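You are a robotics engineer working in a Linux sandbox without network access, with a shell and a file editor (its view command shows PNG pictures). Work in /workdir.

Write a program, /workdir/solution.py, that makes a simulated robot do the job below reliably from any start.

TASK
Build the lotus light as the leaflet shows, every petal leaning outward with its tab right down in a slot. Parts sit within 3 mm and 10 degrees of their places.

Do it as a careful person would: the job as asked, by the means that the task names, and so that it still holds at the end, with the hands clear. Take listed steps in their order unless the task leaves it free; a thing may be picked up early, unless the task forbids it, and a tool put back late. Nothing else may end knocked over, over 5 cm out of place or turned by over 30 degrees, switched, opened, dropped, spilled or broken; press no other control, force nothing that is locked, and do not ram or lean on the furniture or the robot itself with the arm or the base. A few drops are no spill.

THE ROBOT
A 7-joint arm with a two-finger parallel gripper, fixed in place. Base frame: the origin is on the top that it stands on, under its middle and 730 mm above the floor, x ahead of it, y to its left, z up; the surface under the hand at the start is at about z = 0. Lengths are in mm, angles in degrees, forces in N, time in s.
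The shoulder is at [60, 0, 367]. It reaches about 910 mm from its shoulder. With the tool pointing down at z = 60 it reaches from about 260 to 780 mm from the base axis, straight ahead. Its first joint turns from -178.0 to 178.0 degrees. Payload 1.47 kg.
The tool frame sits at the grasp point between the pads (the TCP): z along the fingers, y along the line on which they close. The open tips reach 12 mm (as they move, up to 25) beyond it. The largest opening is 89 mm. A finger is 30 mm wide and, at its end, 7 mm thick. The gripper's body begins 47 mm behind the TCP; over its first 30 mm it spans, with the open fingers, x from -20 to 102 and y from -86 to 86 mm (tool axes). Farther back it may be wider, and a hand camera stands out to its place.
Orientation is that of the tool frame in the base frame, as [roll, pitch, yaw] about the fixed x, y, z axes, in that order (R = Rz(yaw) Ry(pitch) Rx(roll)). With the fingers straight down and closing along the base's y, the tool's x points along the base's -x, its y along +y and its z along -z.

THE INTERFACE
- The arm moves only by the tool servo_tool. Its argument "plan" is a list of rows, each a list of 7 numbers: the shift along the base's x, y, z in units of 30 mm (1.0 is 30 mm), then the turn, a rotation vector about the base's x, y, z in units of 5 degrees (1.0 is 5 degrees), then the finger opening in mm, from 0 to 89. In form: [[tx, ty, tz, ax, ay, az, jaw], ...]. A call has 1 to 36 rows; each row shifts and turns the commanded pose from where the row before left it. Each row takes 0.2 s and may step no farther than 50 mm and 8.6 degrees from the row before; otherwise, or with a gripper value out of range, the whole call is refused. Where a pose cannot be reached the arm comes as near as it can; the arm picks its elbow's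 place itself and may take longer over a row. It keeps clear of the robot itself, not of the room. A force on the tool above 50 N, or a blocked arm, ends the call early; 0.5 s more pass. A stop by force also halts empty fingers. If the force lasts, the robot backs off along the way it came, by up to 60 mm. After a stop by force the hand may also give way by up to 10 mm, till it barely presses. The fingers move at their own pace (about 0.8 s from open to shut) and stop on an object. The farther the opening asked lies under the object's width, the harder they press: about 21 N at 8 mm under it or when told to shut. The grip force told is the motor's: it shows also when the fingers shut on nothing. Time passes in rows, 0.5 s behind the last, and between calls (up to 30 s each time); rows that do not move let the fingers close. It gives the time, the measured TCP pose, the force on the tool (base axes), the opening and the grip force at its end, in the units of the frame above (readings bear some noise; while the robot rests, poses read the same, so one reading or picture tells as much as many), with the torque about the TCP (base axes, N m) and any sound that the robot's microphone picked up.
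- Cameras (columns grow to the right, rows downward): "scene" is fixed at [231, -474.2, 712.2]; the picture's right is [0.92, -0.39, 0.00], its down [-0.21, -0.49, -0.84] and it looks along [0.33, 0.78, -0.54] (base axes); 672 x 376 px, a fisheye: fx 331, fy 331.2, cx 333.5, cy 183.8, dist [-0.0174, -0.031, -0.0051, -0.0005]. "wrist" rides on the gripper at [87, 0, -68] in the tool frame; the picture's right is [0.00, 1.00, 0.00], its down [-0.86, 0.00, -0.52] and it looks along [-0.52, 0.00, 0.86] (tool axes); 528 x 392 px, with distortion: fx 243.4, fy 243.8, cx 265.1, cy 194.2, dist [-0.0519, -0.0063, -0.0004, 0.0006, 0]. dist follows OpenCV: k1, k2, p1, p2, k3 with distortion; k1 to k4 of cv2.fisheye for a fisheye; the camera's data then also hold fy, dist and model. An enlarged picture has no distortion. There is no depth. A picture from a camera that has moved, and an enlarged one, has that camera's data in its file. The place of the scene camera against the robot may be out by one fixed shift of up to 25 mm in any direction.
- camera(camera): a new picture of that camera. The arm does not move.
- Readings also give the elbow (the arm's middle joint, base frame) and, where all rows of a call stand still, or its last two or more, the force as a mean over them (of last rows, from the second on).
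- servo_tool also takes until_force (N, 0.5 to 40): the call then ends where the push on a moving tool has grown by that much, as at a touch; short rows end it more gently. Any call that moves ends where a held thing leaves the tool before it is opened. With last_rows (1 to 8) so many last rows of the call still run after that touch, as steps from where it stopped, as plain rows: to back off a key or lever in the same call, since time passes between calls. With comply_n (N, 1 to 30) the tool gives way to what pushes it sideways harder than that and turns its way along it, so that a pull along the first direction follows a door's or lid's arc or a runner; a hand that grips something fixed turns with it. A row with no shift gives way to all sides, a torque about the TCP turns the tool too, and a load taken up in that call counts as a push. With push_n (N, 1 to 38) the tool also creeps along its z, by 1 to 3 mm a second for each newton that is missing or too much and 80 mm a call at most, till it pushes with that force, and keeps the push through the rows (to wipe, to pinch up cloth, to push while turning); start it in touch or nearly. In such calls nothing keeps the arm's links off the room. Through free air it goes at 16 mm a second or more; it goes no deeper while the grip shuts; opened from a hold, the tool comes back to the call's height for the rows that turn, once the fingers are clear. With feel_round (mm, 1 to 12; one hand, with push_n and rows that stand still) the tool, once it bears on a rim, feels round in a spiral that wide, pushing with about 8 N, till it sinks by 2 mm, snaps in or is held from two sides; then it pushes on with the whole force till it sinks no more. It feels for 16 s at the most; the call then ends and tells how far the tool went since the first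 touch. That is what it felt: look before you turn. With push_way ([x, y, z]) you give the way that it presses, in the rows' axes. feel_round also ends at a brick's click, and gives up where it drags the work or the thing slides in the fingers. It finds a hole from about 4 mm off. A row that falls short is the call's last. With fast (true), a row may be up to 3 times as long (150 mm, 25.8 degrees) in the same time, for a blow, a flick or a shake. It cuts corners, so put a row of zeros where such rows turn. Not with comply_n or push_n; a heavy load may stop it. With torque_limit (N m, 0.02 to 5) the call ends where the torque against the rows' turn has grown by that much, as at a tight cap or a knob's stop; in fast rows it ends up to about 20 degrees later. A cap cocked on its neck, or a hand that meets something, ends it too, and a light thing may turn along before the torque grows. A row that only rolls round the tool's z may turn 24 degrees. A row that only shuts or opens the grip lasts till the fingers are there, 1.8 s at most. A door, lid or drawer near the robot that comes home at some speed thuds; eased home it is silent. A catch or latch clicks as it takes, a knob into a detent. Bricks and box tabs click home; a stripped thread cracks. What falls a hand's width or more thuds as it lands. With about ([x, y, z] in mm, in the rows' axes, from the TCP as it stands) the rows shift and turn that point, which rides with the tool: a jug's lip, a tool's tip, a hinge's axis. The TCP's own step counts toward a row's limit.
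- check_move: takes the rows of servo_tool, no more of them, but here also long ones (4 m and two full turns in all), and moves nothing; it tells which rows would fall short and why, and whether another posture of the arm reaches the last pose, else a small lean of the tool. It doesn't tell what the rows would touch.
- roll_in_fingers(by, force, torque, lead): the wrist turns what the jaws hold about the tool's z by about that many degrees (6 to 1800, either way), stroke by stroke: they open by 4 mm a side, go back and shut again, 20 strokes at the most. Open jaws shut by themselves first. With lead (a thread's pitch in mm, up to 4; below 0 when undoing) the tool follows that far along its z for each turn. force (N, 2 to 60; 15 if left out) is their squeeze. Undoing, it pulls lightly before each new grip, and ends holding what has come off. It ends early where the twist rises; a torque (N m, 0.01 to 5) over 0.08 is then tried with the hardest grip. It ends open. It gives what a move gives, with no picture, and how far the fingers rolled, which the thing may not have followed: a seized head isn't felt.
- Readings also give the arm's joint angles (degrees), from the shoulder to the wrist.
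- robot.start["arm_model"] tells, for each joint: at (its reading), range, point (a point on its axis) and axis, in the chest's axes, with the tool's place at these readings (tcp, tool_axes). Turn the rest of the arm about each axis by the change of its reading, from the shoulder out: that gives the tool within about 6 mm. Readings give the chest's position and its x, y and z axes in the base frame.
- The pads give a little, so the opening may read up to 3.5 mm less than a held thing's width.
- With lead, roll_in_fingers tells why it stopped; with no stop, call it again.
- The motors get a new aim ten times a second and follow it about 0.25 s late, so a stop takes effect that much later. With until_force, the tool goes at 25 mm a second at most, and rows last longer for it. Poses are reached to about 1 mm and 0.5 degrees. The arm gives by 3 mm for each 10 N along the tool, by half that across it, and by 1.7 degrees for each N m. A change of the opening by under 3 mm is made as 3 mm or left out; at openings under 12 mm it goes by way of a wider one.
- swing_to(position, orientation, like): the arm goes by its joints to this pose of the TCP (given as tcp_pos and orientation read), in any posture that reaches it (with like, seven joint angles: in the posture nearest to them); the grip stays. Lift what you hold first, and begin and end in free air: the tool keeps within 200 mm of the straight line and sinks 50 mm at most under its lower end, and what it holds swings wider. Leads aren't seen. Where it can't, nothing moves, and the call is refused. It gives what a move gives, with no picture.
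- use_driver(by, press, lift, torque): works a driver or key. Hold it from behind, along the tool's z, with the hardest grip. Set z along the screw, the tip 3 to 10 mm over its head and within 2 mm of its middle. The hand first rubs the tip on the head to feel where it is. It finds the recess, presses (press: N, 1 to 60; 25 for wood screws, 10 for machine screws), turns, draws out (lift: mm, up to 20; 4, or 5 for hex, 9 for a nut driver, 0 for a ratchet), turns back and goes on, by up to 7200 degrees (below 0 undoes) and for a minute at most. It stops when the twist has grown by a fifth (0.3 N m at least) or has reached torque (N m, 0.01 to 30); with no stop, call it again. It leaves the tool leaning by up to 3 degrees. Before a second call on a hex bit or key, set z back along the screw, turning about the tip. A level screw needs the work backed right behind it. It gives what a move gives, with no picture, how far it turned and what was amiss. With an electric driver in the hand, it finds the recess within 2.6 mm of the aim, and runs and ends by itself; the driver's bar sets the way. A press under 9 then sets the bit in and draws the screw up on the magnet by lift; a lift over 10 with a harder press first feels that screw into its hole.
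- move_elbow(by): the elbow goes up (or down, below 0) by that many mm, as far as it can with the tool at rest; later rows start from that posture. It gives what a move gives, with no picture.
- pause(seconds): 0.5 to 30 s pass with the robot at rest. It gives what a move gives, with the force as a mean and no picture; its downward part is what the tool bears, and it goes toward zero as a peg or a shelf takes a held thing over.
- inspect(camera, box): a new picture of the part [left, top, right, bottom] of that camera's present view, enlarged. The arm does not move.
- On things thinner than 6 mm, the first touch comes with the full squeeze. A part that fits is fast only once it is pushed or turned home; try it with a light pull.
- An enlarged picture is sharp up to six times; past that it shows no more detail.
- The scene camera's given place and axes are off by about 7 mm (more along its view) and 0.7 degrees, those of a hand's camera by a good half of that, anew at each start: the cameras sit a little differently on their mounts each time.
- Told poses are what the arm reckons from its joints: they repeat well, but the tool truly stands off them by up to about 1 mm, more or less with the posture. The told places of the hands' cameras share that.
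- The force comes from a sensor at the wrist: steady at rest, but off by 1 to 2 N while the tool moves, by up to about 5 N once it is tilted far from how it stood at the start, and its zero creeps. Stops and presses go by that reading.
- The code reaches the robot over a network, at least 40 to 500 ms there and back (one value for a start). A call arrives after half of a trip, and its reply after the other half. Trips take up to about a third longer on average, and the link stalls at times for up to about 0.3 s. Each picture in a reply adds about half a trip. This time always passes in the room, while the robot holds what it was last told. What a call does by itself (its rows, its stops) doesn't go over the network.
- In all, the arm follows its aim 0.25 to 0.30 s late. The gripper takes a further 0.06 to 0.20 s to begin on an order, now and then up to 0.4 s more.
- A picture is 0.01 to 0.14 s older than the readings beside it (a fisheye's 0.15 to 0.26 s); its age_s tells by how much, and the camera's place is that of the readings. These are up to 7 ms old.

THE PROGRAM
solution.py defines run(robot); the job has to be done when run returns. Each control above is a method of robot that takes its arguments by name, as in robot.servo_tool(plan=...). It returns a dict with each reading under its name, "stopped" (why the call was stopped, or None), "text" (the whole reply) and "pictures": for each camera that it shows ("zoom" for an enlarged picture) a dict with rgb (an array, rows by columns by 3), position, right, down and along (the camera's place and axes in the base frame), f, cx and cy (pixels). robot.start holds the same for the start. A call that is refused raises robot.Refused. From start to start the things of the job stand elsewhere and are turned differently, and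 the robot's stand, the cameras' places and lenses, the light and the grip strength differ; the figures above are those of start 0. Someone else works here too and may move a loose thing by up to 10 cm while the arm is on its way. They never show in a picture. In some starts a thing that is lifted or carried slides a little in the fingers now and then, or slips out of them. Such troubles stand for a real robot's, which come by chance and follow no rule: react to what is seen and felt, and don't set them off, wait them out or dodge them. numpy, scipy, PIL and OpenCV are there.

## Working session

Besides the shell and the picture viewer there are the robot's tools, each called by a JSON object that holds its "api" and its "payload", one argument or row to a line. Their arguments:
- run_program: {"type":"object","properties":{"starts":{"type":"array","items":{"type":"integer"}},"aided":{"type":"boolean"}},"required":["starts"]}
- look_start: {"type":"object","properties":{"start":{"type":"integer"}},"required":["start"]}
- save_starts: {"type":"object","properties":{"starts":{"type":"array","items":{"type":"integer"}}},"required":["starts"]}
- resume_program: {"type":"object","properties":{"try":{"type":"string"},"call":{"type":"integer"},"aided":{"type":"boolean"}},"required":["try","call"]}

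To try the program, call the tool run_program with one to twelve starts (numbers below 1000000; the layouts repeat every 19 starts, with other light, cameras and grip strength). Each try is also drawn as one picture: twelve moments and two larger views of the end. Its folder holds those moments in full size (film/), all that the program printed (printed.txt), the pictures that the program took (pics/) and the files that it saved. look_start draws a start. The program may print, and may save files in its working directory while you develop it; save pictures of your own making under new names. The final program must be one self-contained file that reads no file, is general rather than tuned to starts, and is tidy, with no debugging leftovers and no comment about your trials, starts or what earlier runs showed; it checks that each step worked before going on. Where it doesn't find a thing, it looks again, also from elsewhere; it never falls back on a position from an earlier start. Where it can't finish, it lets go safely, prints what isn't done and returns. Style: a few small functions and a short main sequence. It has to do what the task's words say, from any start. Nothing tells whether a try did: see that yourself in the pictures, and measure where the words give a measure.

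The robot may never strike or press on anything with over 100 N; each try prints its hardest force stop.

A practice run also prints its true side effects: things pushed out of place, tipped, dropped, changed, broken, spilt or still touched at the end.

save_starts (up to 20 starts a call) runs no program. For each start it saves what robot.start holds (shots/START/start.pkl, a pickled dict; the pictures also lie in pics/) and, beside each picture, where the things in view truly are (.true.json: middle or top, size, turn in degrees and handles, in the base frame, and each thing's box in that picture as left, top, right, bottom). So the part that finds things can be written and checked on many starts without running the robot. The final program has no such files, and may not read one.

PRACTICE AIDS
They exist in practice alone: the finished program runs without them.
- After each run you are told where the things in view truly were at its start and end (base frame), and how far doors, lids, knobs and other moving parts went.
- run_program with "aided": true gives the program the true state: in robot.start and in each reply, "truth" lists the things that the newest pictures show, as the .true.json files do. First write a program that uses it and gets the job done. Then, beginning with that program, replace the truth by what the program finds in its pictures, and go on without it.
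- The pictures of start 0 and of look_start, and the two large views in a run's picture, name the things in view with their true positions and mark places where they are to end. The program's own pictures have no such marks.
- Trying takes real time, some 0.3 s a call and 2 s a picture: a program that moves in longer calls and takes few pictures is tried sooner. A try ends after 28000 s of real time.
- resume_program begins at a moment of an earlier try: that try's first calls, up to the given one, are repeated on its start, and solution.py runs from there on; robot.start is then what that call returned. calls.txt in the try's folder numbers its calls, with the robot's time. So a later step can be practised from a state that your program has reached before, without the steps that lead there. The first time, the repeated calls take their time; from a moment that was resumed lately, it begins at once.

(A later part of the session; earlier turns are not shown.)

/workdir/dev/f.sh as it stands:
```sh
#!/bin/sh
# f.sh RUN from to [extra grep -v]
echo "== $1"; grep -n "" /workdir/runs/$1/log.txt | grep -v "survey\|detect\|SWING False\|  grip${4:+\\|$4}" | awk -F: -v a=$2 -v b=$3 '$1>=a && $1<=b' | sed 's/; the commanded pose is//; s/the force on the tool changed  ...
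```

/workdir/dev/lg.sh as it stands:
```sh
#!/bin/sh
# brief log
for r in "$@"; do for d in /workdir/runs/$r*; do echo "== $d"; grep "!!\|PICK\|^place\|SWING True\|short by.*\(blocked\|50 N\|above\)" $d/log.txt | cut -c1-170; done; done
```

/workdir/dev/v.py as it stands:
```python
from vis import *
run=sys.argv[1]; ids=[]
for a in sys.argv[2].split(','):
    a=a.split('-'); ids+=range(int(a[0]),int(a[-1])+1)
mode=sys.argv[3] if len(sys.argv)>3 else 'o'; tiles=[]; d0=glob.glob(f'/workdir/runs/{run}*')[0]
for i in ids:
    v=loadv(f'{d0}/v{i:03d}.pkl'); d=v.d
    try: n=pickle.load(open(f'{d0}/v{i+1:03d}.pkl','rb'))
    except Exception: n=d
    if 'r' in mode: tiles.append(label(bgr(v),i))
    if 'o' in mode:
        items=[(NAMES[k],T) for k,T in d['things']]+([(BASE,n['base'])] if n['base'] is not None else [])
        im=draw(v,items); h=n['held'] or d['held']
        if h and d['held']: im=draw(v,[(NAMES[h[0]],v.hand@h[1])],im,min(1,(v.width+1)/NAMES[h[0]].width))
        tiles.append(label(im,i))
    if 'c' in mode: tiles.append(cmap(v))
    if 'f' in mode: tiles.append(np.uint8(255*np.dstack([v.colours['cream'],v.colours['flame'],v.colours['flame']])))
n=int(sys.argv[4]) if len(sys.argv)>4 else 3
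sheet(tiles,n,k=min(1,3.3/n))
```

```bash
cd /workdir && dev/lg.sh 031; ls runs | tail -20; ls runs/031_start12 | head -20
```

```text
== /workdir/runs/031_start12
PICK tea light [  69.93 -129.9     6.44]<[-30.3  -0.8  -1.1] hold 0 [-5.   -0.   18.06]<[-150.   -0.    0.] lean 1.42 3.71
!! Looking again: the tea light could not be made out in the fingers.
place tea light -0.01 True 0
PICK pink petal [-100.47  369.24   22.07]<[-89.2   0.6   0.1] hold 0 [-5.   0.  12.5]<[ 0. -5.  0.] lean 5.61 11.37
!! Looking again: the pink petal is not in the fingers.
PICK pink petal [-55.01 259.55  22.08]<[-89.8   1.2  -0. ] hold 0 [ 6.   0.  12.5]<[0. 5. 0.] lean 3.79 14.80
place pink petal 5.18 True 0
PICK pink petal [ 35.03 259.38  22.09]<[-90.2   0.7  -0.3] hold 0 [-5.   0.  12.5]<[ 0. -5.  0.] lean 5.69 16.60
place pink petal -3.70 True 0
PICK pink petal [ -2.07 340.09  18.83]<[71.7 33.5 -2.5] hold 0 [-8.5  0.  17. ]<[ 0. 15.  0.] lean 18.67 18.84
place pink petal 16.84 True 0
PICK pink petal [138.94 349.08  17.09]<[-175.7   47.6  -23.7] hold 3 [-12.     0.    15.99]<[-0. 50.  0.] lean 2.50 24.11
place pink petal 50.09 False None
PICK pink petal [104.84 148.07  15.55]<[102.1  51.3  -0.5] hold 0 [-12.    0.   15.5]<[0. 5. 0.] lean 46.31 26.49
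place pink petal 4.60 True 0
!! Looking again: no way was found to take hold of a pink petal.
!! Looking again: no way was found to take hold of a pink petal.
!! Looking again: no way was found to take hold of a pink petal.
!! Looking again: no way was found to take hold of a pink petal.
!! Looking again: no way was found to take hold of a pink petal.
PICK pink petal [-102.54  321.62   10.28]<[84.8 23.9 -0.9] hold 0 [-8.5  0.  12.5]<[0. 0. 0.] lean 23.89 133.43
place pink petal -25.97 True None
!! Looking again: the pink petal has slid in the fingers.
place pink petal -31.04 True None
!! Looking again: the pink petal is not in the fingers.
PICK pink petal [114.54 161.51   8.38]<[112.2  41.   -0.1] hold 0 [-12.    0.   15.5]<[0. 5. 0.] lean 36.03 141.43
place pink petal 7.44 True 0
!! Looking again: the pink petal does not sit right.
!! Not in place: pink petal, white petal, white petal, white petal, white petal, white petal.
== /workdir/runs/031_start13
PICK tea light [101.33 -81.06   6.59]<[ 1.2 -0.4 -1.8] hold 0 [-5.    0.   18.06]<[0. 0. 0.] lean 1.89 2.85
!! Looking again: the tea light could not be made out in the fingers.
!! Looking again: the tea light could not be made out in the fingers.
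!! Looking again: the tea light could not be made out in the fingers.
place tea light 0.05 True None
!! Looking again: the tea light could not be made out in the fingers.
place tea light 0.05 True None
!! Looking again: the tea light could not be made out in the fingers.
place tea light 0.05 True None
!! Looking again: the tea light could not be made out in the fingers.
place tea light 0.05 True None
!! Looking again: the tea light could not be made out in the fingers.
!! Stopped: the tea light could not be made out in the fingers.
!! Not in place: tea light, pink petal, pink petal, pink petal, pink petal, pink petal, white petal, white petal, white petal, white petal, white petal.
== /workdir/runs/031_start14
PICK tea light [ 94.07 -42.72   6.4 ]<[-4.3 -0.3 -1.1] hold 0 [-5.    0.   18.06]<[0. 0. 0.] lean 1.10 2.80
!! Looking again: the tea light is not in the fingers.
!! Looking again: no tea light was found.
!! Looking again: no tea light was found.
!! Looking again: no tea light was found.
!! Looking again: no tea light was found.
!! Looking again: no tea light was found.
!! Looking again: no tea light was found.
!! Looking again: no tea light was found.
!! Looking again: no tea light was found.
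!! Looking again: no tea light was found.
!! Not in place: tea light, pink petal, pink petal, pink petal, pink petal, pink petal, white petal, white petal, white petal, white petal, white petal.
== /workdir/runs/031_start16
PICK tea light [126.13 -67.95   6.33]<[-14.9  -0.1  -1. ] hold 0 [-5.    0.   18.06]<[0. 0. 0.] lean 1.04 2.56
place tea light 0.23 True 0
PICK pink petal [-101.26  368.56   22.22]<[-88.3  -0.3  -0.6] hold 0 [-5.   0.  12.5]<[ 0. -5.  0.] lean 4.73 7.86
place pink petal -2.51 True 0
PICK pink petal [-55.79 259.8   23.2 ]<[-89.3   2.1   0. ] hold 0 [-5.   0.  12.5]<[ 0. -5.  0.] lean 7.06 9.65
place pink petal -4.18 True 0
PICK pink petal [ 34.58 259.24  22.31]<[-90.4   1.2  -0.3] hold 0 [-5.   0.  12.5]<[ 0. -5.  0.] lean 6.22 11.39
place pink petal -3.75 True 0
PICK pink petal [ 79.69 368.98  22.06]<[-90.3   0.5  -0.2] hold 0 [-5.   0.  12.5]<[ 0. -5.  0.] lean 5.49 13.23
place pink petal -2.89 True 0
!! Looking again: the pink petal is not in the fingers.
PICK pink petal [ -7.17 296.46  17.65]<[84.7 39.  -0.7] hold 0 [-5.   0.  12.5]<[ 0. 15.  0.] lean 24.05 15.97
place pink petal 15.01 True 0
!! Looking again: the pink petal did not go into its seat.
place pink petal 42.56 False None
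PICK pink petal [104.11  29.89  15.33]<[98.2 50.9  0.9] hold 0 [-8.5  0.  17. ]<[0. 5. 0.] lean 45.89 24.49
place pink petal 5.55 True 0
!! Looking again: the pink petal did not go into its seat.
place pink petal 31.36 True 0
!! Looking again: the pink petal could not be made out in the fingers.
place pink petal 62.46 False None
!! Looking again: the pink petal has slid in the fingers.
place pink petal 62.08 False None
PICK pink petal [101.84 -30.76  15.98]<[-96.4  51.9   0.3] hold 0 [-12.    0.   15.5]<[0. 0. 0.] lean 51.87 43.75
place pink petal -0.17 True 0
!! Looking again: the pink petal is not in the fingers.
PICK pink petal [-57.62 -49.12  11.91]<[-105.2   44.3   -0.4] hold 0 [-12.    0.   12.5]<[  0. -10.   0.] lean 54.27 47.51
!! Looking again: the pink petal is not in the fingers.
!! Not in place: pink petal, pink petal, white petal, white petal, white petal, white petal, white petal.
== /workdir/runs/031_start17
PICK tea light [ 81.91 -57.85   6.81]<[11.1  0.5 -1.9] hold 0 [-5.   -0.   18.06]<[-150.   -0.    0.] lean 1.95 2.63
!! Looking again: the tea light could not be made out in the fingers.
!! Looking again: the tea light could not be made out in the fingers.
!! Looking again: the tea light is not in the fingers.
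PICK tea light [114.35   9.87   7.32]<[-19.4  -0.5  -1.8] hold 0 [-5.    0.   18.06]<[-120.    0.    0.] lean 1.92 6.89
!! Looking again: the tea light could not be made out in the fingers.
place tea light 0.16 True 0
PICK pink petal [-100.14  368.92   22.58]<[-89.4   0.5   0.4] hold 0 [-5.   0.  12.5]<[ 0. -5.  0.] lean 5.56 11.93
!! Looking again: the pink petal has slid in the fingers.
!! Looking again: the pink petal is not in the fingers.
PICK pink petal [ 34.68 258.73  22.5 ]<[-89.8   0.4  -0. ] hold 0 [-5.   0.  12.5]<[ 0. -5.  0.] lean 5.43 20.11
place pink petal -4.67 True 0
PICK pink petal [-55.31 258.84  22.8 ]<[-89.4   0.6   0.3] hold 0 [-5.   0.  12.5]<[ 0. -5.  0.] lean 5.61 21.77
place pink petal -2.18 True 0
PICK pink petal [-29.14 315.84  18.87]<[59.5 35.6 -0.2] hold 0 [-12.    0.   18.5]<[ 0. 10.  0.] lean 25.63 24.08
place pink petal 11.11 True 0
PICK pink petal [100.26 226.24   8.36]<[-44.   40.7  -0.1] hold 0 [-12.    0.   15.5]<[ 0. 10.  0.] lean 30.67 26.36
!! Looking again: the pink petal has slid in the fingers.
place pink petal 10.13 True 0
!! Looking again: the pink petal does not sit right.
PICK pink petal [148.   403.1   13.01]<[-154.5   33.5  -30.7] hold 3 [-12.    -0.    21.99]<[-0. 50.  0.] lean 15.44 54.75
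place pink petal 49.93 False None
PICK pink petal [105.42 147.75  16.5 ]<[102.5  51.8  -0. ] hold 0 [-12.    0.   12.5]<[ 0. 10.  0.] lean 41.76 58.58
place pink petal 10.67 True 0
!! Looking again: the pink petal did not go into its seat.
place pink petal 64.79 False None
!! Looking again: no place was found to lay the pink petal down.
place pink petal 64.79 False None
!! Looking again: no place was found to lay the pink petal down.
place pink petal 64.79 False None
!! Looking again: no place was found to lay the pink petal down.
!! Stopped: no place was found to lay the pink petal down.
!! Not in place: pink petal, pink petal, white petal, white petal, white petal, white petal, white petal.
== /workdir/runs/031_start18
PICK tea light [ 93.73 -84.99   6.65]<[ 8.2  0.1 -2.1] hold 0 [-5.    0.   18.06]<[0. 0. 0.] lean 2.08 3.91
!! Looking again: the tea light could not be made out in the fingers.
!! Looking again: the tea light could not be made out in the fingers.
!! Looking again: the tea light is not in the fingers.
!! Looking again: no tea light was found.
!! Looking again: no tea light was found.
!! Looking again: no tea light was found.
!! Looking again: no tea light was found.
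!! Looking again: no tea light was found.
!! Looking again: no tea light was found.
!! Looking again: no tea light was found.
!! Not in place: tea light, pink petal, pink petal, pink petal, pink petal, pink petal, white petal, white petal, white petal, white petal, white petal.
028_start1
028_start2
028_start3
028_start4
029_start1
029_start2
029_start3
029_start4
030_start10
030_start11
030_start5
030_start6
030_start7
030_start8
031_start12
031_start13
031_start14
031_start16
031_start17
031_start18
calls.txt
film
film.png
log.txt
pics
printed.txt
solution.py
state.pkl
v001.pkl
v002.pkl
v003.pkl
v004.pkl
v005.pkl
v006.pkl
v007.pkl
v008.pkl
v009.pkl
v010.pkl
v011.pkl
v012.pkl
```

```bash
cd /workdir && dev/f.sh 031_start12 1 140 "photo"
```

```text
== 031_start12
10:base [274.72 133.37 25.94]<[-27.5 0. 0. ] board [300.68 160.48 0. ]<[44.6 -0. 0. ] leaflet [163.55 2.13 -0. ]<[ 0. 0. -0.] mount [ 1.04 -39.9 -104.77]<[ 0.3 -0.1 -0.1]
23:PICK tea light [ 69.93 -129.9 6.44]<[-30.3 -0.8 -1.1] hold 0 [-5. -0. 18.06]<[-150. -0. 0.] lean 1.42 3.71
24: reach True [102. -0. -84. 142. -2. 37. -25.]
26: seen [1.08 0.69 0.73]<[0. 1. 0.8] 0.83
28: seen [1.85 1.06 0.69]<[-0. 1.1 1. ] 0.86
29: closed 37.90 16.40 [0.20 0.10 0.40]
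30: load 0.26
33: held [ 0.29 -0.16 -0.03]<[ 4.8 -3.2 2. ] 0.50 37.90 16.70
34:!! Looking again: the tea light could not be made out in the fingers.
52: reach True [ 130. -20. -87. 143. 150. -42. -116.]
55: held [-0.26 -0.53 -0.35]<[ 2.7 -0.1 0.1] 0.70 37.70 16.30
56:place tea light -0.01 True 0
58: base [ 0.15 -0.31 -0. ]<[ 0. -0. -0.] 0.96
61: held [-0.08 0.04 -0.1 ]<[-0.2 0. 0. ] 0.72 37.70 16.60
62: base [ 0.01 -0.06 0.26]<[-0. 0. -0.] 0.97
63: foot [-0.34 -0.25 13.78]<[-0.1 -0.1 -0.2] [-0.10 -0.30 -0.40]
66: held [0.07 0.01 0.02]<[-0.2 -0.1 0. ] 0.73 37.70 16.30
67: base [ 0.09 0.36 -0.32]<[-0. -0. -0.] 0.97
68: foot [ 0.03 -0.31 3.03]<[-0.4 -0.2 -0.1] [-0.40 0.10 -0.20]
71: held [-0.04 -0.08 -0.02]<[-0.3 0. -0.2] 0.75 37.70 15.80
72: base [-0.41 -0.29 0.3 ]<[ 0. 0. -0.] 0.95
73: foot [ 0.08 0.12 -3.9 ]<[-0.2 -0.1 -0.2] [-0.10 0.10 -0.30]
74: move 92.40 short by [0.32 0.3 2. ] stopped in row 2: force
77: held [ 0.02 -0. -0.01]<[-0.3 0. -0. ] 0.76 37.70 16.30
78: base [ 0.09 0.27 -0.27]<[ 0. 0. -0.] 0.94
79: foot [ 0.09 0.01 -7.22]<[-0.5 -0. -0.3] [-0.40 0.00 0.40]
80: home [-0.11 0.01 0.78]<[-0.5 -0. -0.3] [-0.40 0.00 0.40] 37.70 16.30
82: base [-0.09 -0.14 0.05]<[-0. 0. -0.] 0.95
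83: sits tea light [-0.16 0.11 0.74]<[ 0.3 0.2 -0.2] 0.87
100:PICK pink petal [-100.47 369.24 22.07]<[-89.2 0.6 0.1] hold 0 [-5. 0. 12.5]<[ 0. -5. 0.] lean 5.61 11.37
101: reach True [129. -14. -29. 158. -8. 31. -28.]
103: seen [ 1.02 0.81 -0.55]<[-0.5 -0.1 0. ] 0.80
105: seen [ 1.03 1.12 -0.62]<[-0.6 0.2 -0.1] 0.78
106: closed 55.60 20.20 [0.00 0.20 0.00]
107: closed 55.60 20.00 [0.10 -0.70 2.80]
108: closed 55.60 20.00 [1.10 -2.00 2.10]
109: load 0.16
112: held [-0.92 0.28 -1.35]<[-0.4 1.2 -0.4] 0.82 42.40 8.90
114: reach True [ 63. -16. -39. 155. -13. 42. -154.]
116:!! Looking again: the pink petal is not in the fingers.
125:PICK pink petal [-55.01 259.55 22.08]<[-89.8 1.2 -0. ] hold 0 [ 6. 0. 12.5]<[0. 5. 0.] lean 3.79 14.80
126: reach True [ 81. -21. 4. 163. -3. 41. -49.]
128: seen [-0.29 1.97 -0.73]<[0.1 0.3 0.1] 0.81
130: seen [-0.64 2.56 -0.24]<[0.1 0.8 0.1] 0.80
131: closed 48.00 2.70 [0.70 -1.30 2.60]
132: load 0.05
135: held [-0.36 0.25 0.66]<[-0.3 0. -0.5] 0.85 47.60 1.90
138: reach True [ 86. 20. -70. 131. -150. -40. -13.]
```

```bash
cd /workdir && dev/f.sh 031_start16 1 330 "photo\|  base\|reach"
```

```text
== 031_start16
10:base [288.21 0.04 26.15]<[-0.3 0. 0. ] board [322.72 0.07 -0. ]<[-0.1 0. -0. ] leaflet [181.66 -1.4 0. ]<[ 0.1 -0. 0. ] mount [ -3.22 -39.93 -111.36]<[-0.1 -0.1 -0.1] 
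18:PICK tea light [126.13 -67.95 6.33]<[-14.9 -0.1 -1. ] hold 0 [-5. 0. 18.06]<[0. 0. 0.] lean 1.04 2.56
21: seen [0.46 1.4 0.83]<[-0. -0.1 0.6] 0.84
23: seen [0.38 1.71 1.12]<[-0. -0.2 0.8] 0.84
24: closed 37.70 17.20 [0.30 -0.10 0.40]
25: load 0.25
28: held [ 0.03 0.29 -0.34]<[0.5 0.2 0. ] 0.75 37.70 17.00
33: held [-0.81 0.01 0.66]<[-0.7 3.5 -0.8] 0.52 37.70 17.40
34:place tea light 0.23 True 0
39: held [-0.5 -0.09 0.35]<[0.3 0.2 0.1] 0.51 37.70 16.90
41: foot [-0.58 -0.79 13.89]<[0.3 0.1 0.1] [0.00 -0.10 -0.70]
44: held [ 1.35 0.12 -0.98]<[ 0.8 -3.7 0.7] 0.71 37.70 17.20
46: foot [1.23 0.26 0.97]<[ 0.6 -3.7 0.8] [0.30 0.30 -0.30]
49: held [-0.06 0.06 0.1 ]<[ 0.1 -0. 0.1] 0.73 37.70 17.00
51: foot [-0.03 -0.71 2.3 ]<[ 0.2 -0.2 -0.1] [-0.40 0.30 -0.20]
54: held [-0.03 -0.08 0.02]<[ 0. -0. -0.1] 0.74 37.70 17.70
56: foot [ 0.18 -0.14 -3.95]<[ 0.3 -0.3 -0.1] [-0.10 0.00 -0.10]
57: move 98.40 short by [0.01 0.1 2.23] stopped in row 2: force
60: held [ 0.01 -0.01 0.06]<[-0.2 -0.2 -0.1] 0.74 37.70 16.50
62: foot [-0.28 0.07 -7.19]<[-0.4 -0.1 -0. ] [-0.20 0.00 1.10]
63: home [-0.48 0.07 0.81]<[-0.4 -0.1 -0. ] [-0.20 0.00 1.10] 37.70 16.50
66: sits tea light [-0.18 0.06 0.79]<[-0.2 -0.3 -0.1] 0.88
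85:PICK pink petal [-101.26 368.56 22.22]<[-88.3 -0.3 -0.6] hold 0 [-5. 0. 12.5]<[ 0. -5. 0.] lean 4.73 7.86
88: seen [ 1.05 1.69 -0.77]<[-1.3 -0.5 0.7] 0.77
90: seen [ 0.57 1.96 -1.12]<[-1.4 0.3 0.9] 0.79
91: closed 55.60 20.30 [0.70 -0.10 -0.30]
92: closed 48.00 2.60 [0.40 -1.30 2.20]
93: load 0.23
96: held [-0.99 0.26 1.07]<[-0.2 2.5 -0.4] 0.85 48.00 2.70
104: held [-0.04 0.01 0.06]<[-0.1 -0. 0. ] 0.84 48.00 2.20
105:place pink petal -2.51 True 0
110: held [-0.08 0.05 0.16]<[0.1 0.2 0.1] 0.73 48.00 2.30
112: foot [-0.69 0.11 14.13]<[-0. 0.2 -0. ] [0.30 -0.10 -0.10]
115: held [ 0.1 -0.03 -0.12]<[ 0.1 -0.3 0.1] 0.70 48.00 2.10
117: foot [0.08 0.29 2.17]<[ 0. -0.1 0. ] [0.10 0.00 -0.20]
120: held [-0.93 -0.04 1.03]<[-0. 2. -0.1] 0.76 48.00 2.40
122: foot [-1.18 -0.1 -2.95]<[-0. 1.9 -0.1] [0.30 0.40 -0.30]
125: held [-0.9 0.2 1.66]<[0. 2.5 0.4] 0.79 48.00 2.00
127: foot [ -0.36 0.3 -13.32]<[0.3 2.3 0.3] [1.60 0.40 1.70]
128: home [0. 0.24 0.67]<[0.3 2.3 0.3] [1.60 0.40 1.70] 48.00 2.00
131: sits pink petal [-0.01 0.25 0.24]<[-0. 1.3 -0.1] 0.84
132:PICK pink petal [-55.79 259.8 23.2 ]<[-89.3 2.1 0. ] hold 0 [-5. 0. 12.5]<[ 0. -5. 0.] lean 7.06 9.65
135: seen [ 0.89 2.04 -1.51]<[-0.4 -1. 0. ] 0.83
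137: seen [ 0.42 2.08 -1.35]<[-0.4 -0.4 0.1] 0.80
138: closed 47.60 2.90 [0.10 -0.70 1.00]
139: load 0.11
142: held [-0.03 0.19 0.42]<[-0.1 0.9 -0.4] 0.87 47.60 2.70
146: held [ 0.04 0.09 -0.02]<[-0.1 -0.2 0.1] 0.87 47.60 3.00
147:place pink petal -4.18 True 0
152: held [-0.03 0.05 0.04]<[0.1 0. 0.1] 0.88 47.60 3.30
154: foot [ 0.06 -0.65 13.72]<[0.1 0.1 0.2] [0.10 0.20 -0.10]
157: held [-0.04 0.03 -0.01]<[-0.2 -0. -0.1] 0.85 47.60 2.70
159: foot [-0.18 -0.15 2.31]<[-0. 0.1 0.1] [0.10 -0.10 -0.10]
162: held [-0.37 -0.06 0.49]<[0.2 0.8 0. ] 0.83 47.60 2.10
164: foot [-0.77 -0.21 -4. ]<[0. 0.9 0.1] [0.00 -0.10 -0.40]
165: move 192.90 short by [ 0.34 -0.18 0.9 ] stopped in row 4: force
168: held [-0.38 -0.14 0.98]<[-0.2 0.8 -0.4] 0.85 47.60 2.60
170: foot [ -0.19 -0.34 -13.51]<[-0.2 1.1 -0.5] [0.10 -0.20 0.30]
171: home [-0.12 -0.2 0.49]<[-0.2 1.1 -0.5] [0.10 -0.20 0.30] 47.60 2.60
174: sits pink petal [ 0.01 -0.09 0.12]<[-0. 1.4 -0.1] 0.89
175:PICK pink petal [ 34.58 259.24 22.31]<[-90.4 1.2 -0.3] hold 0 [-5. 0. 12.5]<[ 0. -5. 0.] lean 6.22 11.39
178: seen [-0.22 1.58 -0.86]<[ 0.5 -0.3 0.1] 0.83
180: seen [-0.51 1.78 -0.71]<[0.4 0.1 0.2] 0.80
181: closed 47.20 3.40 [-0.40 -1.70 2.40]
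182: load 0.18
185: held [-1.06 0.01 1.46]<[ 0.4 1.2 -0.3] 0.86 46.80 3.20
189: held [ 0.11 0.12 -0.41]<[-0.1 0.3 0.1] 0.86 47.20 2.30
190:place pink petal -3.75 True 0
195: held [-0.02 -0.12 0.12]<[ 0.1 0.1 -0.1] 0.86 47.20 2.60
197: foot [ 0.26 0.44 13.52]<[-0.2 0.1 0. ] [0.50 0.20 -0.20]
200: held [-0.04 -0.02 -0.05]<[-0. -0. -0.1] 0.84 47.20 3.00
202: foot [0.03 0.26 2.09]<[-0.2 0.1 -0.2] [-0.30 -0.50 0.00]
205: held [-0.31 0.01 0.51]<[-0.1 0.7 -0. ] 0.84 46.80 2.60
207: foot [-1.11 0.01 -3.28]<[-0.2 0.6 0.1] [0.20 -0.10 -0.10]
208: move 234.60 short by [-0.36 0.79 1.12] stopped in row 4: force
211: held [-0.87 0.13 1.29]<[-0.3 1.9 -0. ] 0.85 47.20 3.20
213: foot [ -0.59 0.1 -13.14]<[-0.4 1.9 -0.2] [0.30 0.60 0.40]
214: home [-0.32 0.15 0.85]<[-0.4 1.9 -0.2] [0.30 0.60 0.40] 47.20 3.20
217: sits pink petal [-0.36 0.1 0.65]<[-0.1 2.3 -0.2] 0.90
218:PICK pink petal [ 79.69 368.98 22.06]<[-90.3 0.5 -0.2] hold 0 [-5. 0. 12.5]<[ 0. -5. 0.] lean 5.49 13.23
221: seen [-0.13 0.61 -0.83]<[ 0.3 -0.5 -0. ] 0.81
223: seen [-0.81 0.92 -0.45]<[0.4 0.2 0.2] 0.79
224: closed 47.20 3.00 [-0.50 -0.10 0.20]
225: load 0.13
228: held [-0.94 0.18 1.32]<[-0. 2.3 -0.4] 0.85 46.80 3.10
234: held [-0.02 0.09 -0.03]<[-0.5 -0. -0.1] 0.87 46.80 3.10
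235:place pink petal -2.89 True 0
240: held [-0.06 -0.13 0.1 ]<[0.6 0.1 0. ] 0.87 46.80 3.20
242: foot [ 0.25 -0.29 14.25]<[ 0.2 -0.1 -0.1] [0.40 0.20 -0.30]
245: held [ 0.01 -0.03 -0.09]<[ 0.1 -0.1 0. ] 0.82 46.80 2.70
247: foot [-0.07 -0.01 2.61]<[ 0.3 -0.1 -0.1] [0.30 0.00 -0.60]
250: held [-0.58 0. 0.6 ]<[-0.1 1.2 0. ] 0.83 46.80 3.40
252: foot [-0.73 0.15 -3.9 ]<[-0.2 1.1 -0. ] [0.00 -0.10 -0.30]
253: move 278.90 short by [-0.19 0.29 1.81] stopped in row 4: force
255:!! Looking again: the pink petal is not in the fingers.
256: move 282.30 short by [ 0.1 -0.5 -0.6] stopped in row 3: the held thing left the tool 
261: sits tea light [ 0.01 -0.02 0.13]<[ 0.2 0.3 -0.4] 0.90
262: sits pink petal [ 0.1 0.17 -0.07]<[-0.2 -0.1 -0. ] 0.95
263: sits pink petal [0.04 0.15 0.05]<[-0.3 -0.2 -0.1] 0.92
264: sits pink petal [ 0.06 -0.33 0.04]<[0.5 0. 0.1] 0.91
267:PICK pink petal [ -7.17 296.46 17.65]<[84.7 39. -0.7] hold 0 [-5. 0. 12.5]<[ 0. 15. 0.] lean 24.05 15.97
270: seen [ 0.18 -0.66 0.22]<[-0.3 1.2 0.4] 0.88
272: seen [-0.25 -0.69 0.91]<[-0.2 1.9 0.2] 0.86
273: closed 46.30 3.50 [0.20 -0.30 1.80]
274: load -0.05
277: held [-0.81 0.37 -0.25]<[0.4 0.2 0.4] 0.83 46.30 3.20
284: held [ 0.15 -0.2 -0.08]<[-0. -0.4 -0.4] 0.81 46.10 3.40
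285:place pink petal 15.01 True 0
290: held [-0.25 0.06 0.39]<[0.1 0.6 0.1] 0.73 46.10 2.90
292: foot [-0.68 -0.53 14.35]<[-0.2 0.3 0.1] [0.30 -0.20 -0.30]
295: held [-4.07 0.02 4.42]<[-0.3 9.3 -0.2] 0.71 46.10 3.00
297: foot [-5.86 0.16 7.32]<[-0.5 9.1 -0.3] [0.30 -0.40 -0.30]
301: held [-1.73 -0.08 1.29]<[ 0.1 3.2 -0.1] 0.75 46.10 3.50
303: foot [-5.83 0.99 8.75]<[-0.2 8.8 -0.7] [0.20 -0.30 -0.40]
304: move 338.10 short by [ 0.54 -1.94 4.6 ] 
307: held [-0.63 0.01 0.39]<[0.1 0.9 0.1] 0.72 46.10 3.40
309: foot [-5.88 0.11 10.08]<[-0.2 9. -1.2] [0.10 -0.30 -0.80]
313: held [-0.78 -0.02 1.08]<[-0.1 1.4 -0. ] 0.72 46.30 3.00
315: foot [-6.06 1.69 7.52]<[-0.4 9.9 -1.3] [0.00 -0.90 0.40]
316: move 341.50 short by [ 1.72 -1.22 4.24] 
317: move 342.50 short by [ 1.76 -1.5 4.05] 
320: held [-0.65 -0.01 0.37]<[-0.1 0.9 -0. ] 0.75 46.10 3.00
322: foot [-7.42 0.68 9.76]<[-0.5 10. -1.9] [0.50 -0.40 -0.50]
326: held [-0.22 -0. 0.09]<[-0.1 0. -0.1] 0.76 46.10 2.80
328: foot [-7.62 0.58 9.89]<[-0.6 10.1 -1.9] [0.10 -0.50 -0.50]
329: move 344.60 short by [ 1.49 -1.11 3.1 ] 
```

```bash
cd /workdir && sed -n 249,266p runs/031_start16/log.txt | cut -c1-220; sed -n 278,310p runs/031_start16/log.txt | cut -c1-260
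```

```text
photo 64 277.00 [266.  -69.   74.9]<[ 71.5  -2.8 179.8]
  held [-0.58  0.    0.6 ]<[-0.1  1.2  0. ] 0.83 46.80 3.40
  base [0.13 0.32 0.1 ]<[0. 0. 0.] 0.96
  foot [-0.73  0.15 -3.9 ]<[-0.2  1.1 -0. ] [0.00 -0.10 -0.30]
  move 278.90 short by [-0.19  0.29  1.81] stopped in row 4: the force on the tool changed by as much as was aske []
  grip 46.42 44.40 0.00
!! Looking again: the pink petal is not in the fingers.
  move 282.30 short by [ 0.1 -0.5 -0.6] stopped in row 3: the held thing left the tool; the commanded pose is  []
photo 65 288.10 [369.9  55.3 327.9]<[ 34.6  14.9 179.9]
photo 66 289.80 [290.   98.3 328.4]<[ 89.8  15.  179.8]
photo 67 293.70 [343.7 -38.8 337.4]<[ 144.5  -15.  -180. ]
  base [-1.8  -0.49 -0.15]<[-0.2  0.   0. ] 0.76
  sits tea light [ 0.01 -0.02  0.13]<[ 0.2  0.3 -0.4] 0.90
  sits pink petal [ 0.1   0.17 -0.07]<[-0.2 -0.1 -0. ] 0.95
  sits pink petal [0.04 0.15 0.05]<[-0.3 -0.2 -0.1] 0.92
  sits pink petal [ 0.06 -0.33  0.04]<[0.5 0.  0.1] 0.91
detect pink petal [248.05 -55.38  24.  ] [252.53 -88.94  14.29]<[  68.7  -67.6 -179.9] [0.92 0.92 0.68] 0.84
survey [289.05  -0.38  25.  ] [[white petal [ -54.52 -229.66   24.31]<[-90.6   1.   -0. ]] [white petal [  35.06 -230.15   23.24]<[-90.    1.6  -0.2]] [pink petal [ -7.17 296.46  17.65]<[84.7 39.  -0.7]] [pink petal [-69
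SWING False [ 90. -14. -80. 151. 143. -47. 150.] [ 78.   3. -45. 133.  68.  11. 152.] [ 78.   3. -45. 133.  68.  11. 152.] None
SWING False [ 87.  -5. -66. 142. 106. -18. 151.] [ 78.   3. -45. 133.  68.  11. 152.] [ 78.   3. -45. 133.  68.  11. 152.] None
SWING False [ 90. -14. -80. 151. 143. -47. 150.] [ 86.  -5. -65. 141. 108. -18. 149.] [ 86.  -5. -65. 141. 108. -18. 149.] None
  reach True [ 88. -11. -78. 150. 145. -46. 147.]
  grip 46.42 46.10 3.40
photo 71 331.30 [265.3 -64.4 190. ]<[ 71.1  15.  180. ]
  held [ 0.15 -0.2  -0.08]<[-0.  -0.4 -0.4] 0.81 46.10 3.40
place pink petal 15.01 True 0
photo 72 331.30 [265.3 -64.4 190. ]<[ 71.1  15.  180. ]
  base [1.6  0.51 0.18]<[ 0.  0. -0.] 0.96
  grip 46.42 46.10 2.90
photo 73 334.40 [266.6 -64.7  92.3]<[ 70.8  14.9 179.8]
  held [-0.25  0.06  0.39]<[0.1 0.6 0.1] 0.73 46.10 2.90
  base [ 0.14 -0.11 -0.03]<[0.1 0.  0. ] 0.95
  foot [-0.68 -0.53 14.35]<[-0.2  0.3  0.1] [0.30 -0.20 -0.30]
  grip 46.42 46.10 3.00
photo 74 335.80 [267.2 -65.5  80.6]<[ 70.8  15.4 180. ]
  held [-4.07  0.02  4.42]<[-0.3  9.3 -0.2] 0.71 46.10 3.00
  base [-0.02 -0.04 -0.21]<[-0. -0.  0.] 0.92
  foot [-5.86  0.16  7.32]<[-0.5  9.1 -0.3] [0.30 -0.40 -0.30]
  move 337.00 short by [ 1.06 -1.79  3.38]  [out of reach, approached as far as the arm can: row 2 (row 2: joint 1, 7 at its end (1 is at the shoulder); short by 2.0 mm and 4.0 degrees)]
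  grip 46.42 46.10 3.50
photo 75 337.00 [268.6 -65.4  82. ]<[  71.1   19.  -179.7]
  held [-1.73 -0.08  1.29]<[ 0.1  3.2 -0.1] 0.75 46.10 3.50
  base [ 0.05 -0.08  0.24]<[-0.  0. -0.] 0.95
  foot [-5.83  0.99  8.75]<[-0.2  8.8 -0.7] [0.20 -0.30 -0.40]
  move 338.10 short by [ 0.54 -1.94  4.6 ]  []
  grip 46.42 46.10 3.40
photo 76 338.10 [268.2 -65.4  83. ]<[  71.3   19.7 -179.1]
  held [-0.63  0.01  0.39]<[0.1 0.9 0.1] 0.72 46.10 3.40
  base [ 0.05  0.02 -0.07]<[ 0.  0. -0.] 0.95
  foot [-5.88  0.11 10.08]<[-0.2  9.  -1.2] [0.10 -0.30 -0.80]
  move 340.00 short by [ 1.86 -2.7   7.73]  [out of reach, approached as far as the arm can: row 5 (row 5: joint 1, 7 at its end (1 is at the shoulder); short by 4.0 mm and 1.0 degrees)]
```

```bash
cd /workdir && python dev/v.py 031_start16 64-67,73,74 r 3
```

```text
(no output)
```

View /tmp/m1.png

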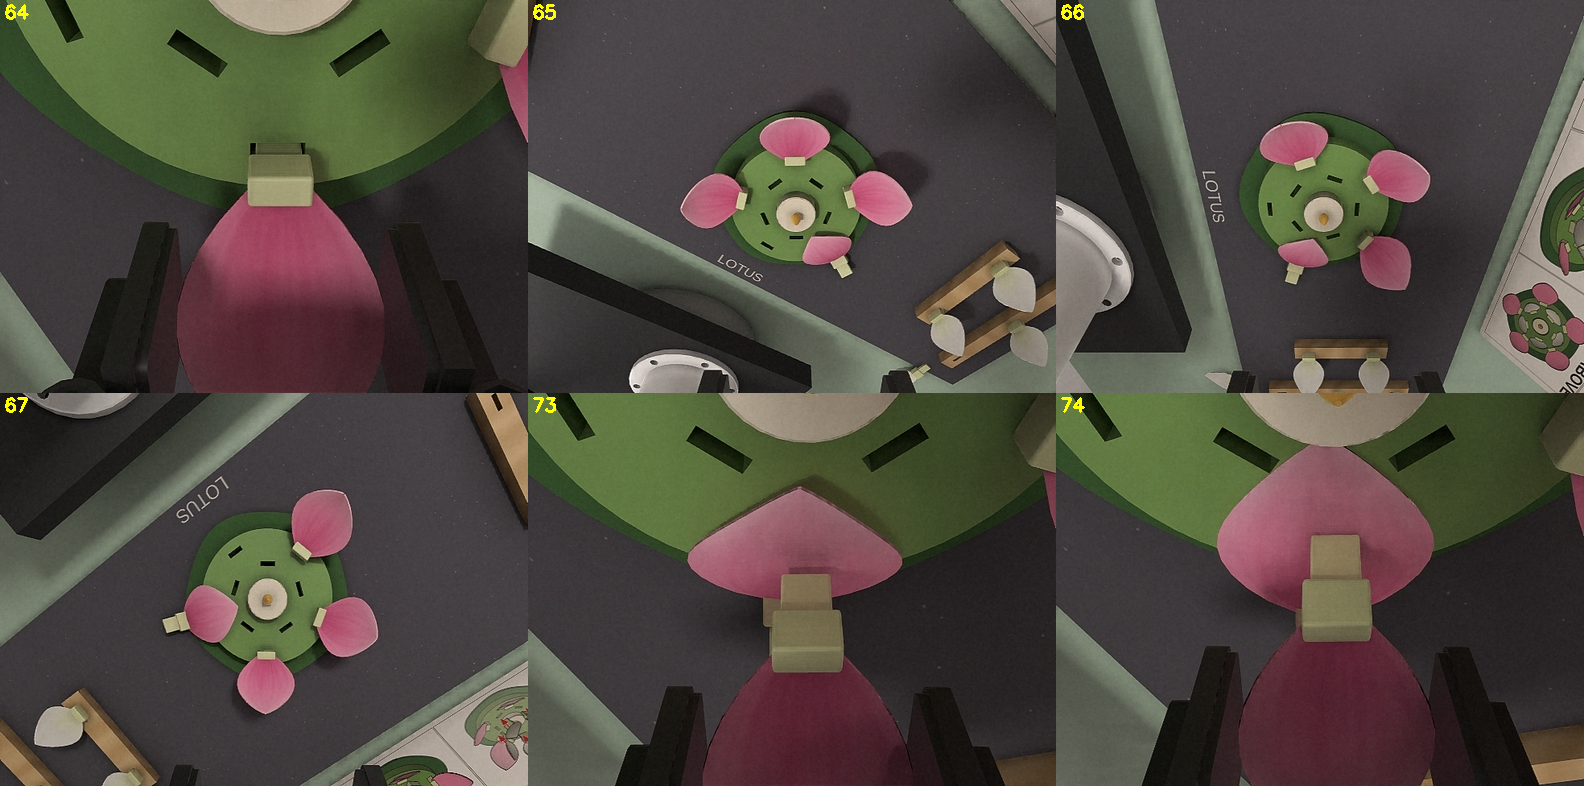

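```bash
cd /workdir && grep -n "PICK\|!!" runs/031_start12/log.txt | cut -c1-60 | tail -14; dev/f.sh 031_start12 395 700 "  base\|reach\|  sits" | tail -62
```

```text
219:PICK pink petal [ -2.07 340.09  18.83]<[71.7 33.5 -2.5] 
264:PICK pink petal [138.94 349.08  17.09]<[-175.7   47.6  -
284:PICK pink petal [104.84 148.07  15.55]<[102.1  51.3  -0.
327:!! Looking again: no way was found to take hold of a pin
333:!! Looking again: no way was found to take hold of a pin
339:!! Looking again: no way was found to take hold of a pin
345:!! Looking again: no way was found to take hold of a pin
351:!! Looking again: no way was found to take hold of a pin
358:PICK pink petal [-102.54  321.62   10.28]<[84.8 23.9 -0.
374:!! Looking again: the pink petal has slid in the fingers
382:!! Looking again: the pink petal is not in the fingers.
395:PICK pink petal [114.54 161.51   8.38]<[112.2  41.   -0.
443:!! Looking again: the pink petal does not sit right.
455:!! Not in place: pink petal, white petal, white petal, w
== 031_start12
395:PICK pink petal [114.54 161.51 8.38]<[112.2 41. -0.1] hold 0 [-12. 0. 15.5]<[0. 5. 0.] lean 36.03 141.43
397:photo 106 612.90 [234.3 366. 189.8]<[ -23.1 -36.2 -179.9]
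398: seen [-0.23 -2.8 -0.27]<[ 2.3 1. -1.2] 0.69
399:photo 107 614.30 [234.9 367.4 77. ]<[-20. -37. 179.2]
400: seen [ 0.54 -2.67 -0.68]<[ 2.4 0.4 -1.2] 0.62
401: move 619.90 short by [0.32 1.56 2.07] 
402: closed 48.00 3.70 [-0.10 0.70 4.10]
403: load 0.13
405:photo 108 628.00 [234.6 367.3 190.1]<[-19.9 -36.5 179.3]
406: held [-2.55 -0.13 0.39]<[-2.6 2.5 -3.3] 0.59 47.20 2.80
409:photo 109 632.60 [229.1 87.9 189.7]<[ 47. 7.4 177.1]
410: held [ 0.53 0.09 -0.31]<[ 0.1 -1.7 1.5] 0.63 47.20 3.00
411:place pink petal 7.44 True 0
412:photo 110 632.60 [229.1 87.9 189.7]<[ 47. 7.4 177.1]
415:photo 111 635.00 [229.7 86. 96.7]<[ 46.8 5.8 178.3]
416: held [-0.29 -0.03 0.35]<[-0.1 0.6 -0.3] 0.68 47.20 2.10
418: foot [ 0.61 -0.02 14.28]<[-0.3 0.5 -0.1] [-0.60 -0.40 -0.20]
420:photo 112 636.20 [231.4 87.1 85.4]<[ 46.8 6.3 178.4]
421: held [-1.07 -0.04 0.59]<[0.2 2.1 0. ] 0.62 47.20 2.60
423: foot [-2.06 0.39 3.46]<[-0.2 2.2 -0.2] [-0.20 -0.40 -0.30]
425:photo 113 637.20 [231.4 87.8 84.2]<[ 46.9 8.4 178.4]
426: held [ 0.01 0.03 -0.01]<[-0.1 0.1 0.1] 0.63 47.20 2.60
428: foot [-0.75 0.12 1.83]<[-0.1 0.1 -0. ] [-0.30 -0.30 -0.20]
430:photo 114 639.10 [230.2 87.3 78.2]<[ 46.9 8.4 178.4]
431: held [ 0.88 -0.04 -0.46]<[-0. -1.6 -0.1] 0.66 47.20 3.00
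433: foot [ 1.92 -0.36 -4.53]<[-0.1 -1.5 -0.2] [-0.20 -0.30 -0.20]
435:photo 115 640.70 [230.4 88.3 67.9]<[ 46.9 7.1 178.2]
436: held [ 1.16 0.5 -0.81]<[ 1.2 -2.8 2.1] 0.72 47.20 2.70
438: foot [ 1.6 -0.01 -15.39]<[ 1.1 -3. 2. ] [-0.40 -0.60 -0.10]
439: home [ 0.66 -0.52 -1.42]<[ 1.1 -3. 2. ] [-0.40 -0.60 -0.10] 47.20 2.70
440:photo 116 643.40 [230.2 87.7 107.3]<[ 46.9 7. 178.2]
443:!! Looking again: the pink petal does not sit right.
444:photo 117 649.00 [293.9 228.6 328.2]<[ 79.5 14.8 -180. ]
445:photo 118 650.80 [206.3 201.3 327.8]<[134.7 15. 180. ]
446:photo 119 654.40 [340.4 141.6 337.1]<[-170.5 -15. -179.8]
455:!! Not in place: pink petal, white petal, white petal, white petal, white petal, white petal.
```

```bash
cd /workdir && python dev/v.py 031_start12 106,108,111,113,115,116,117,118,119 r 3
```

```text
(no output)
```

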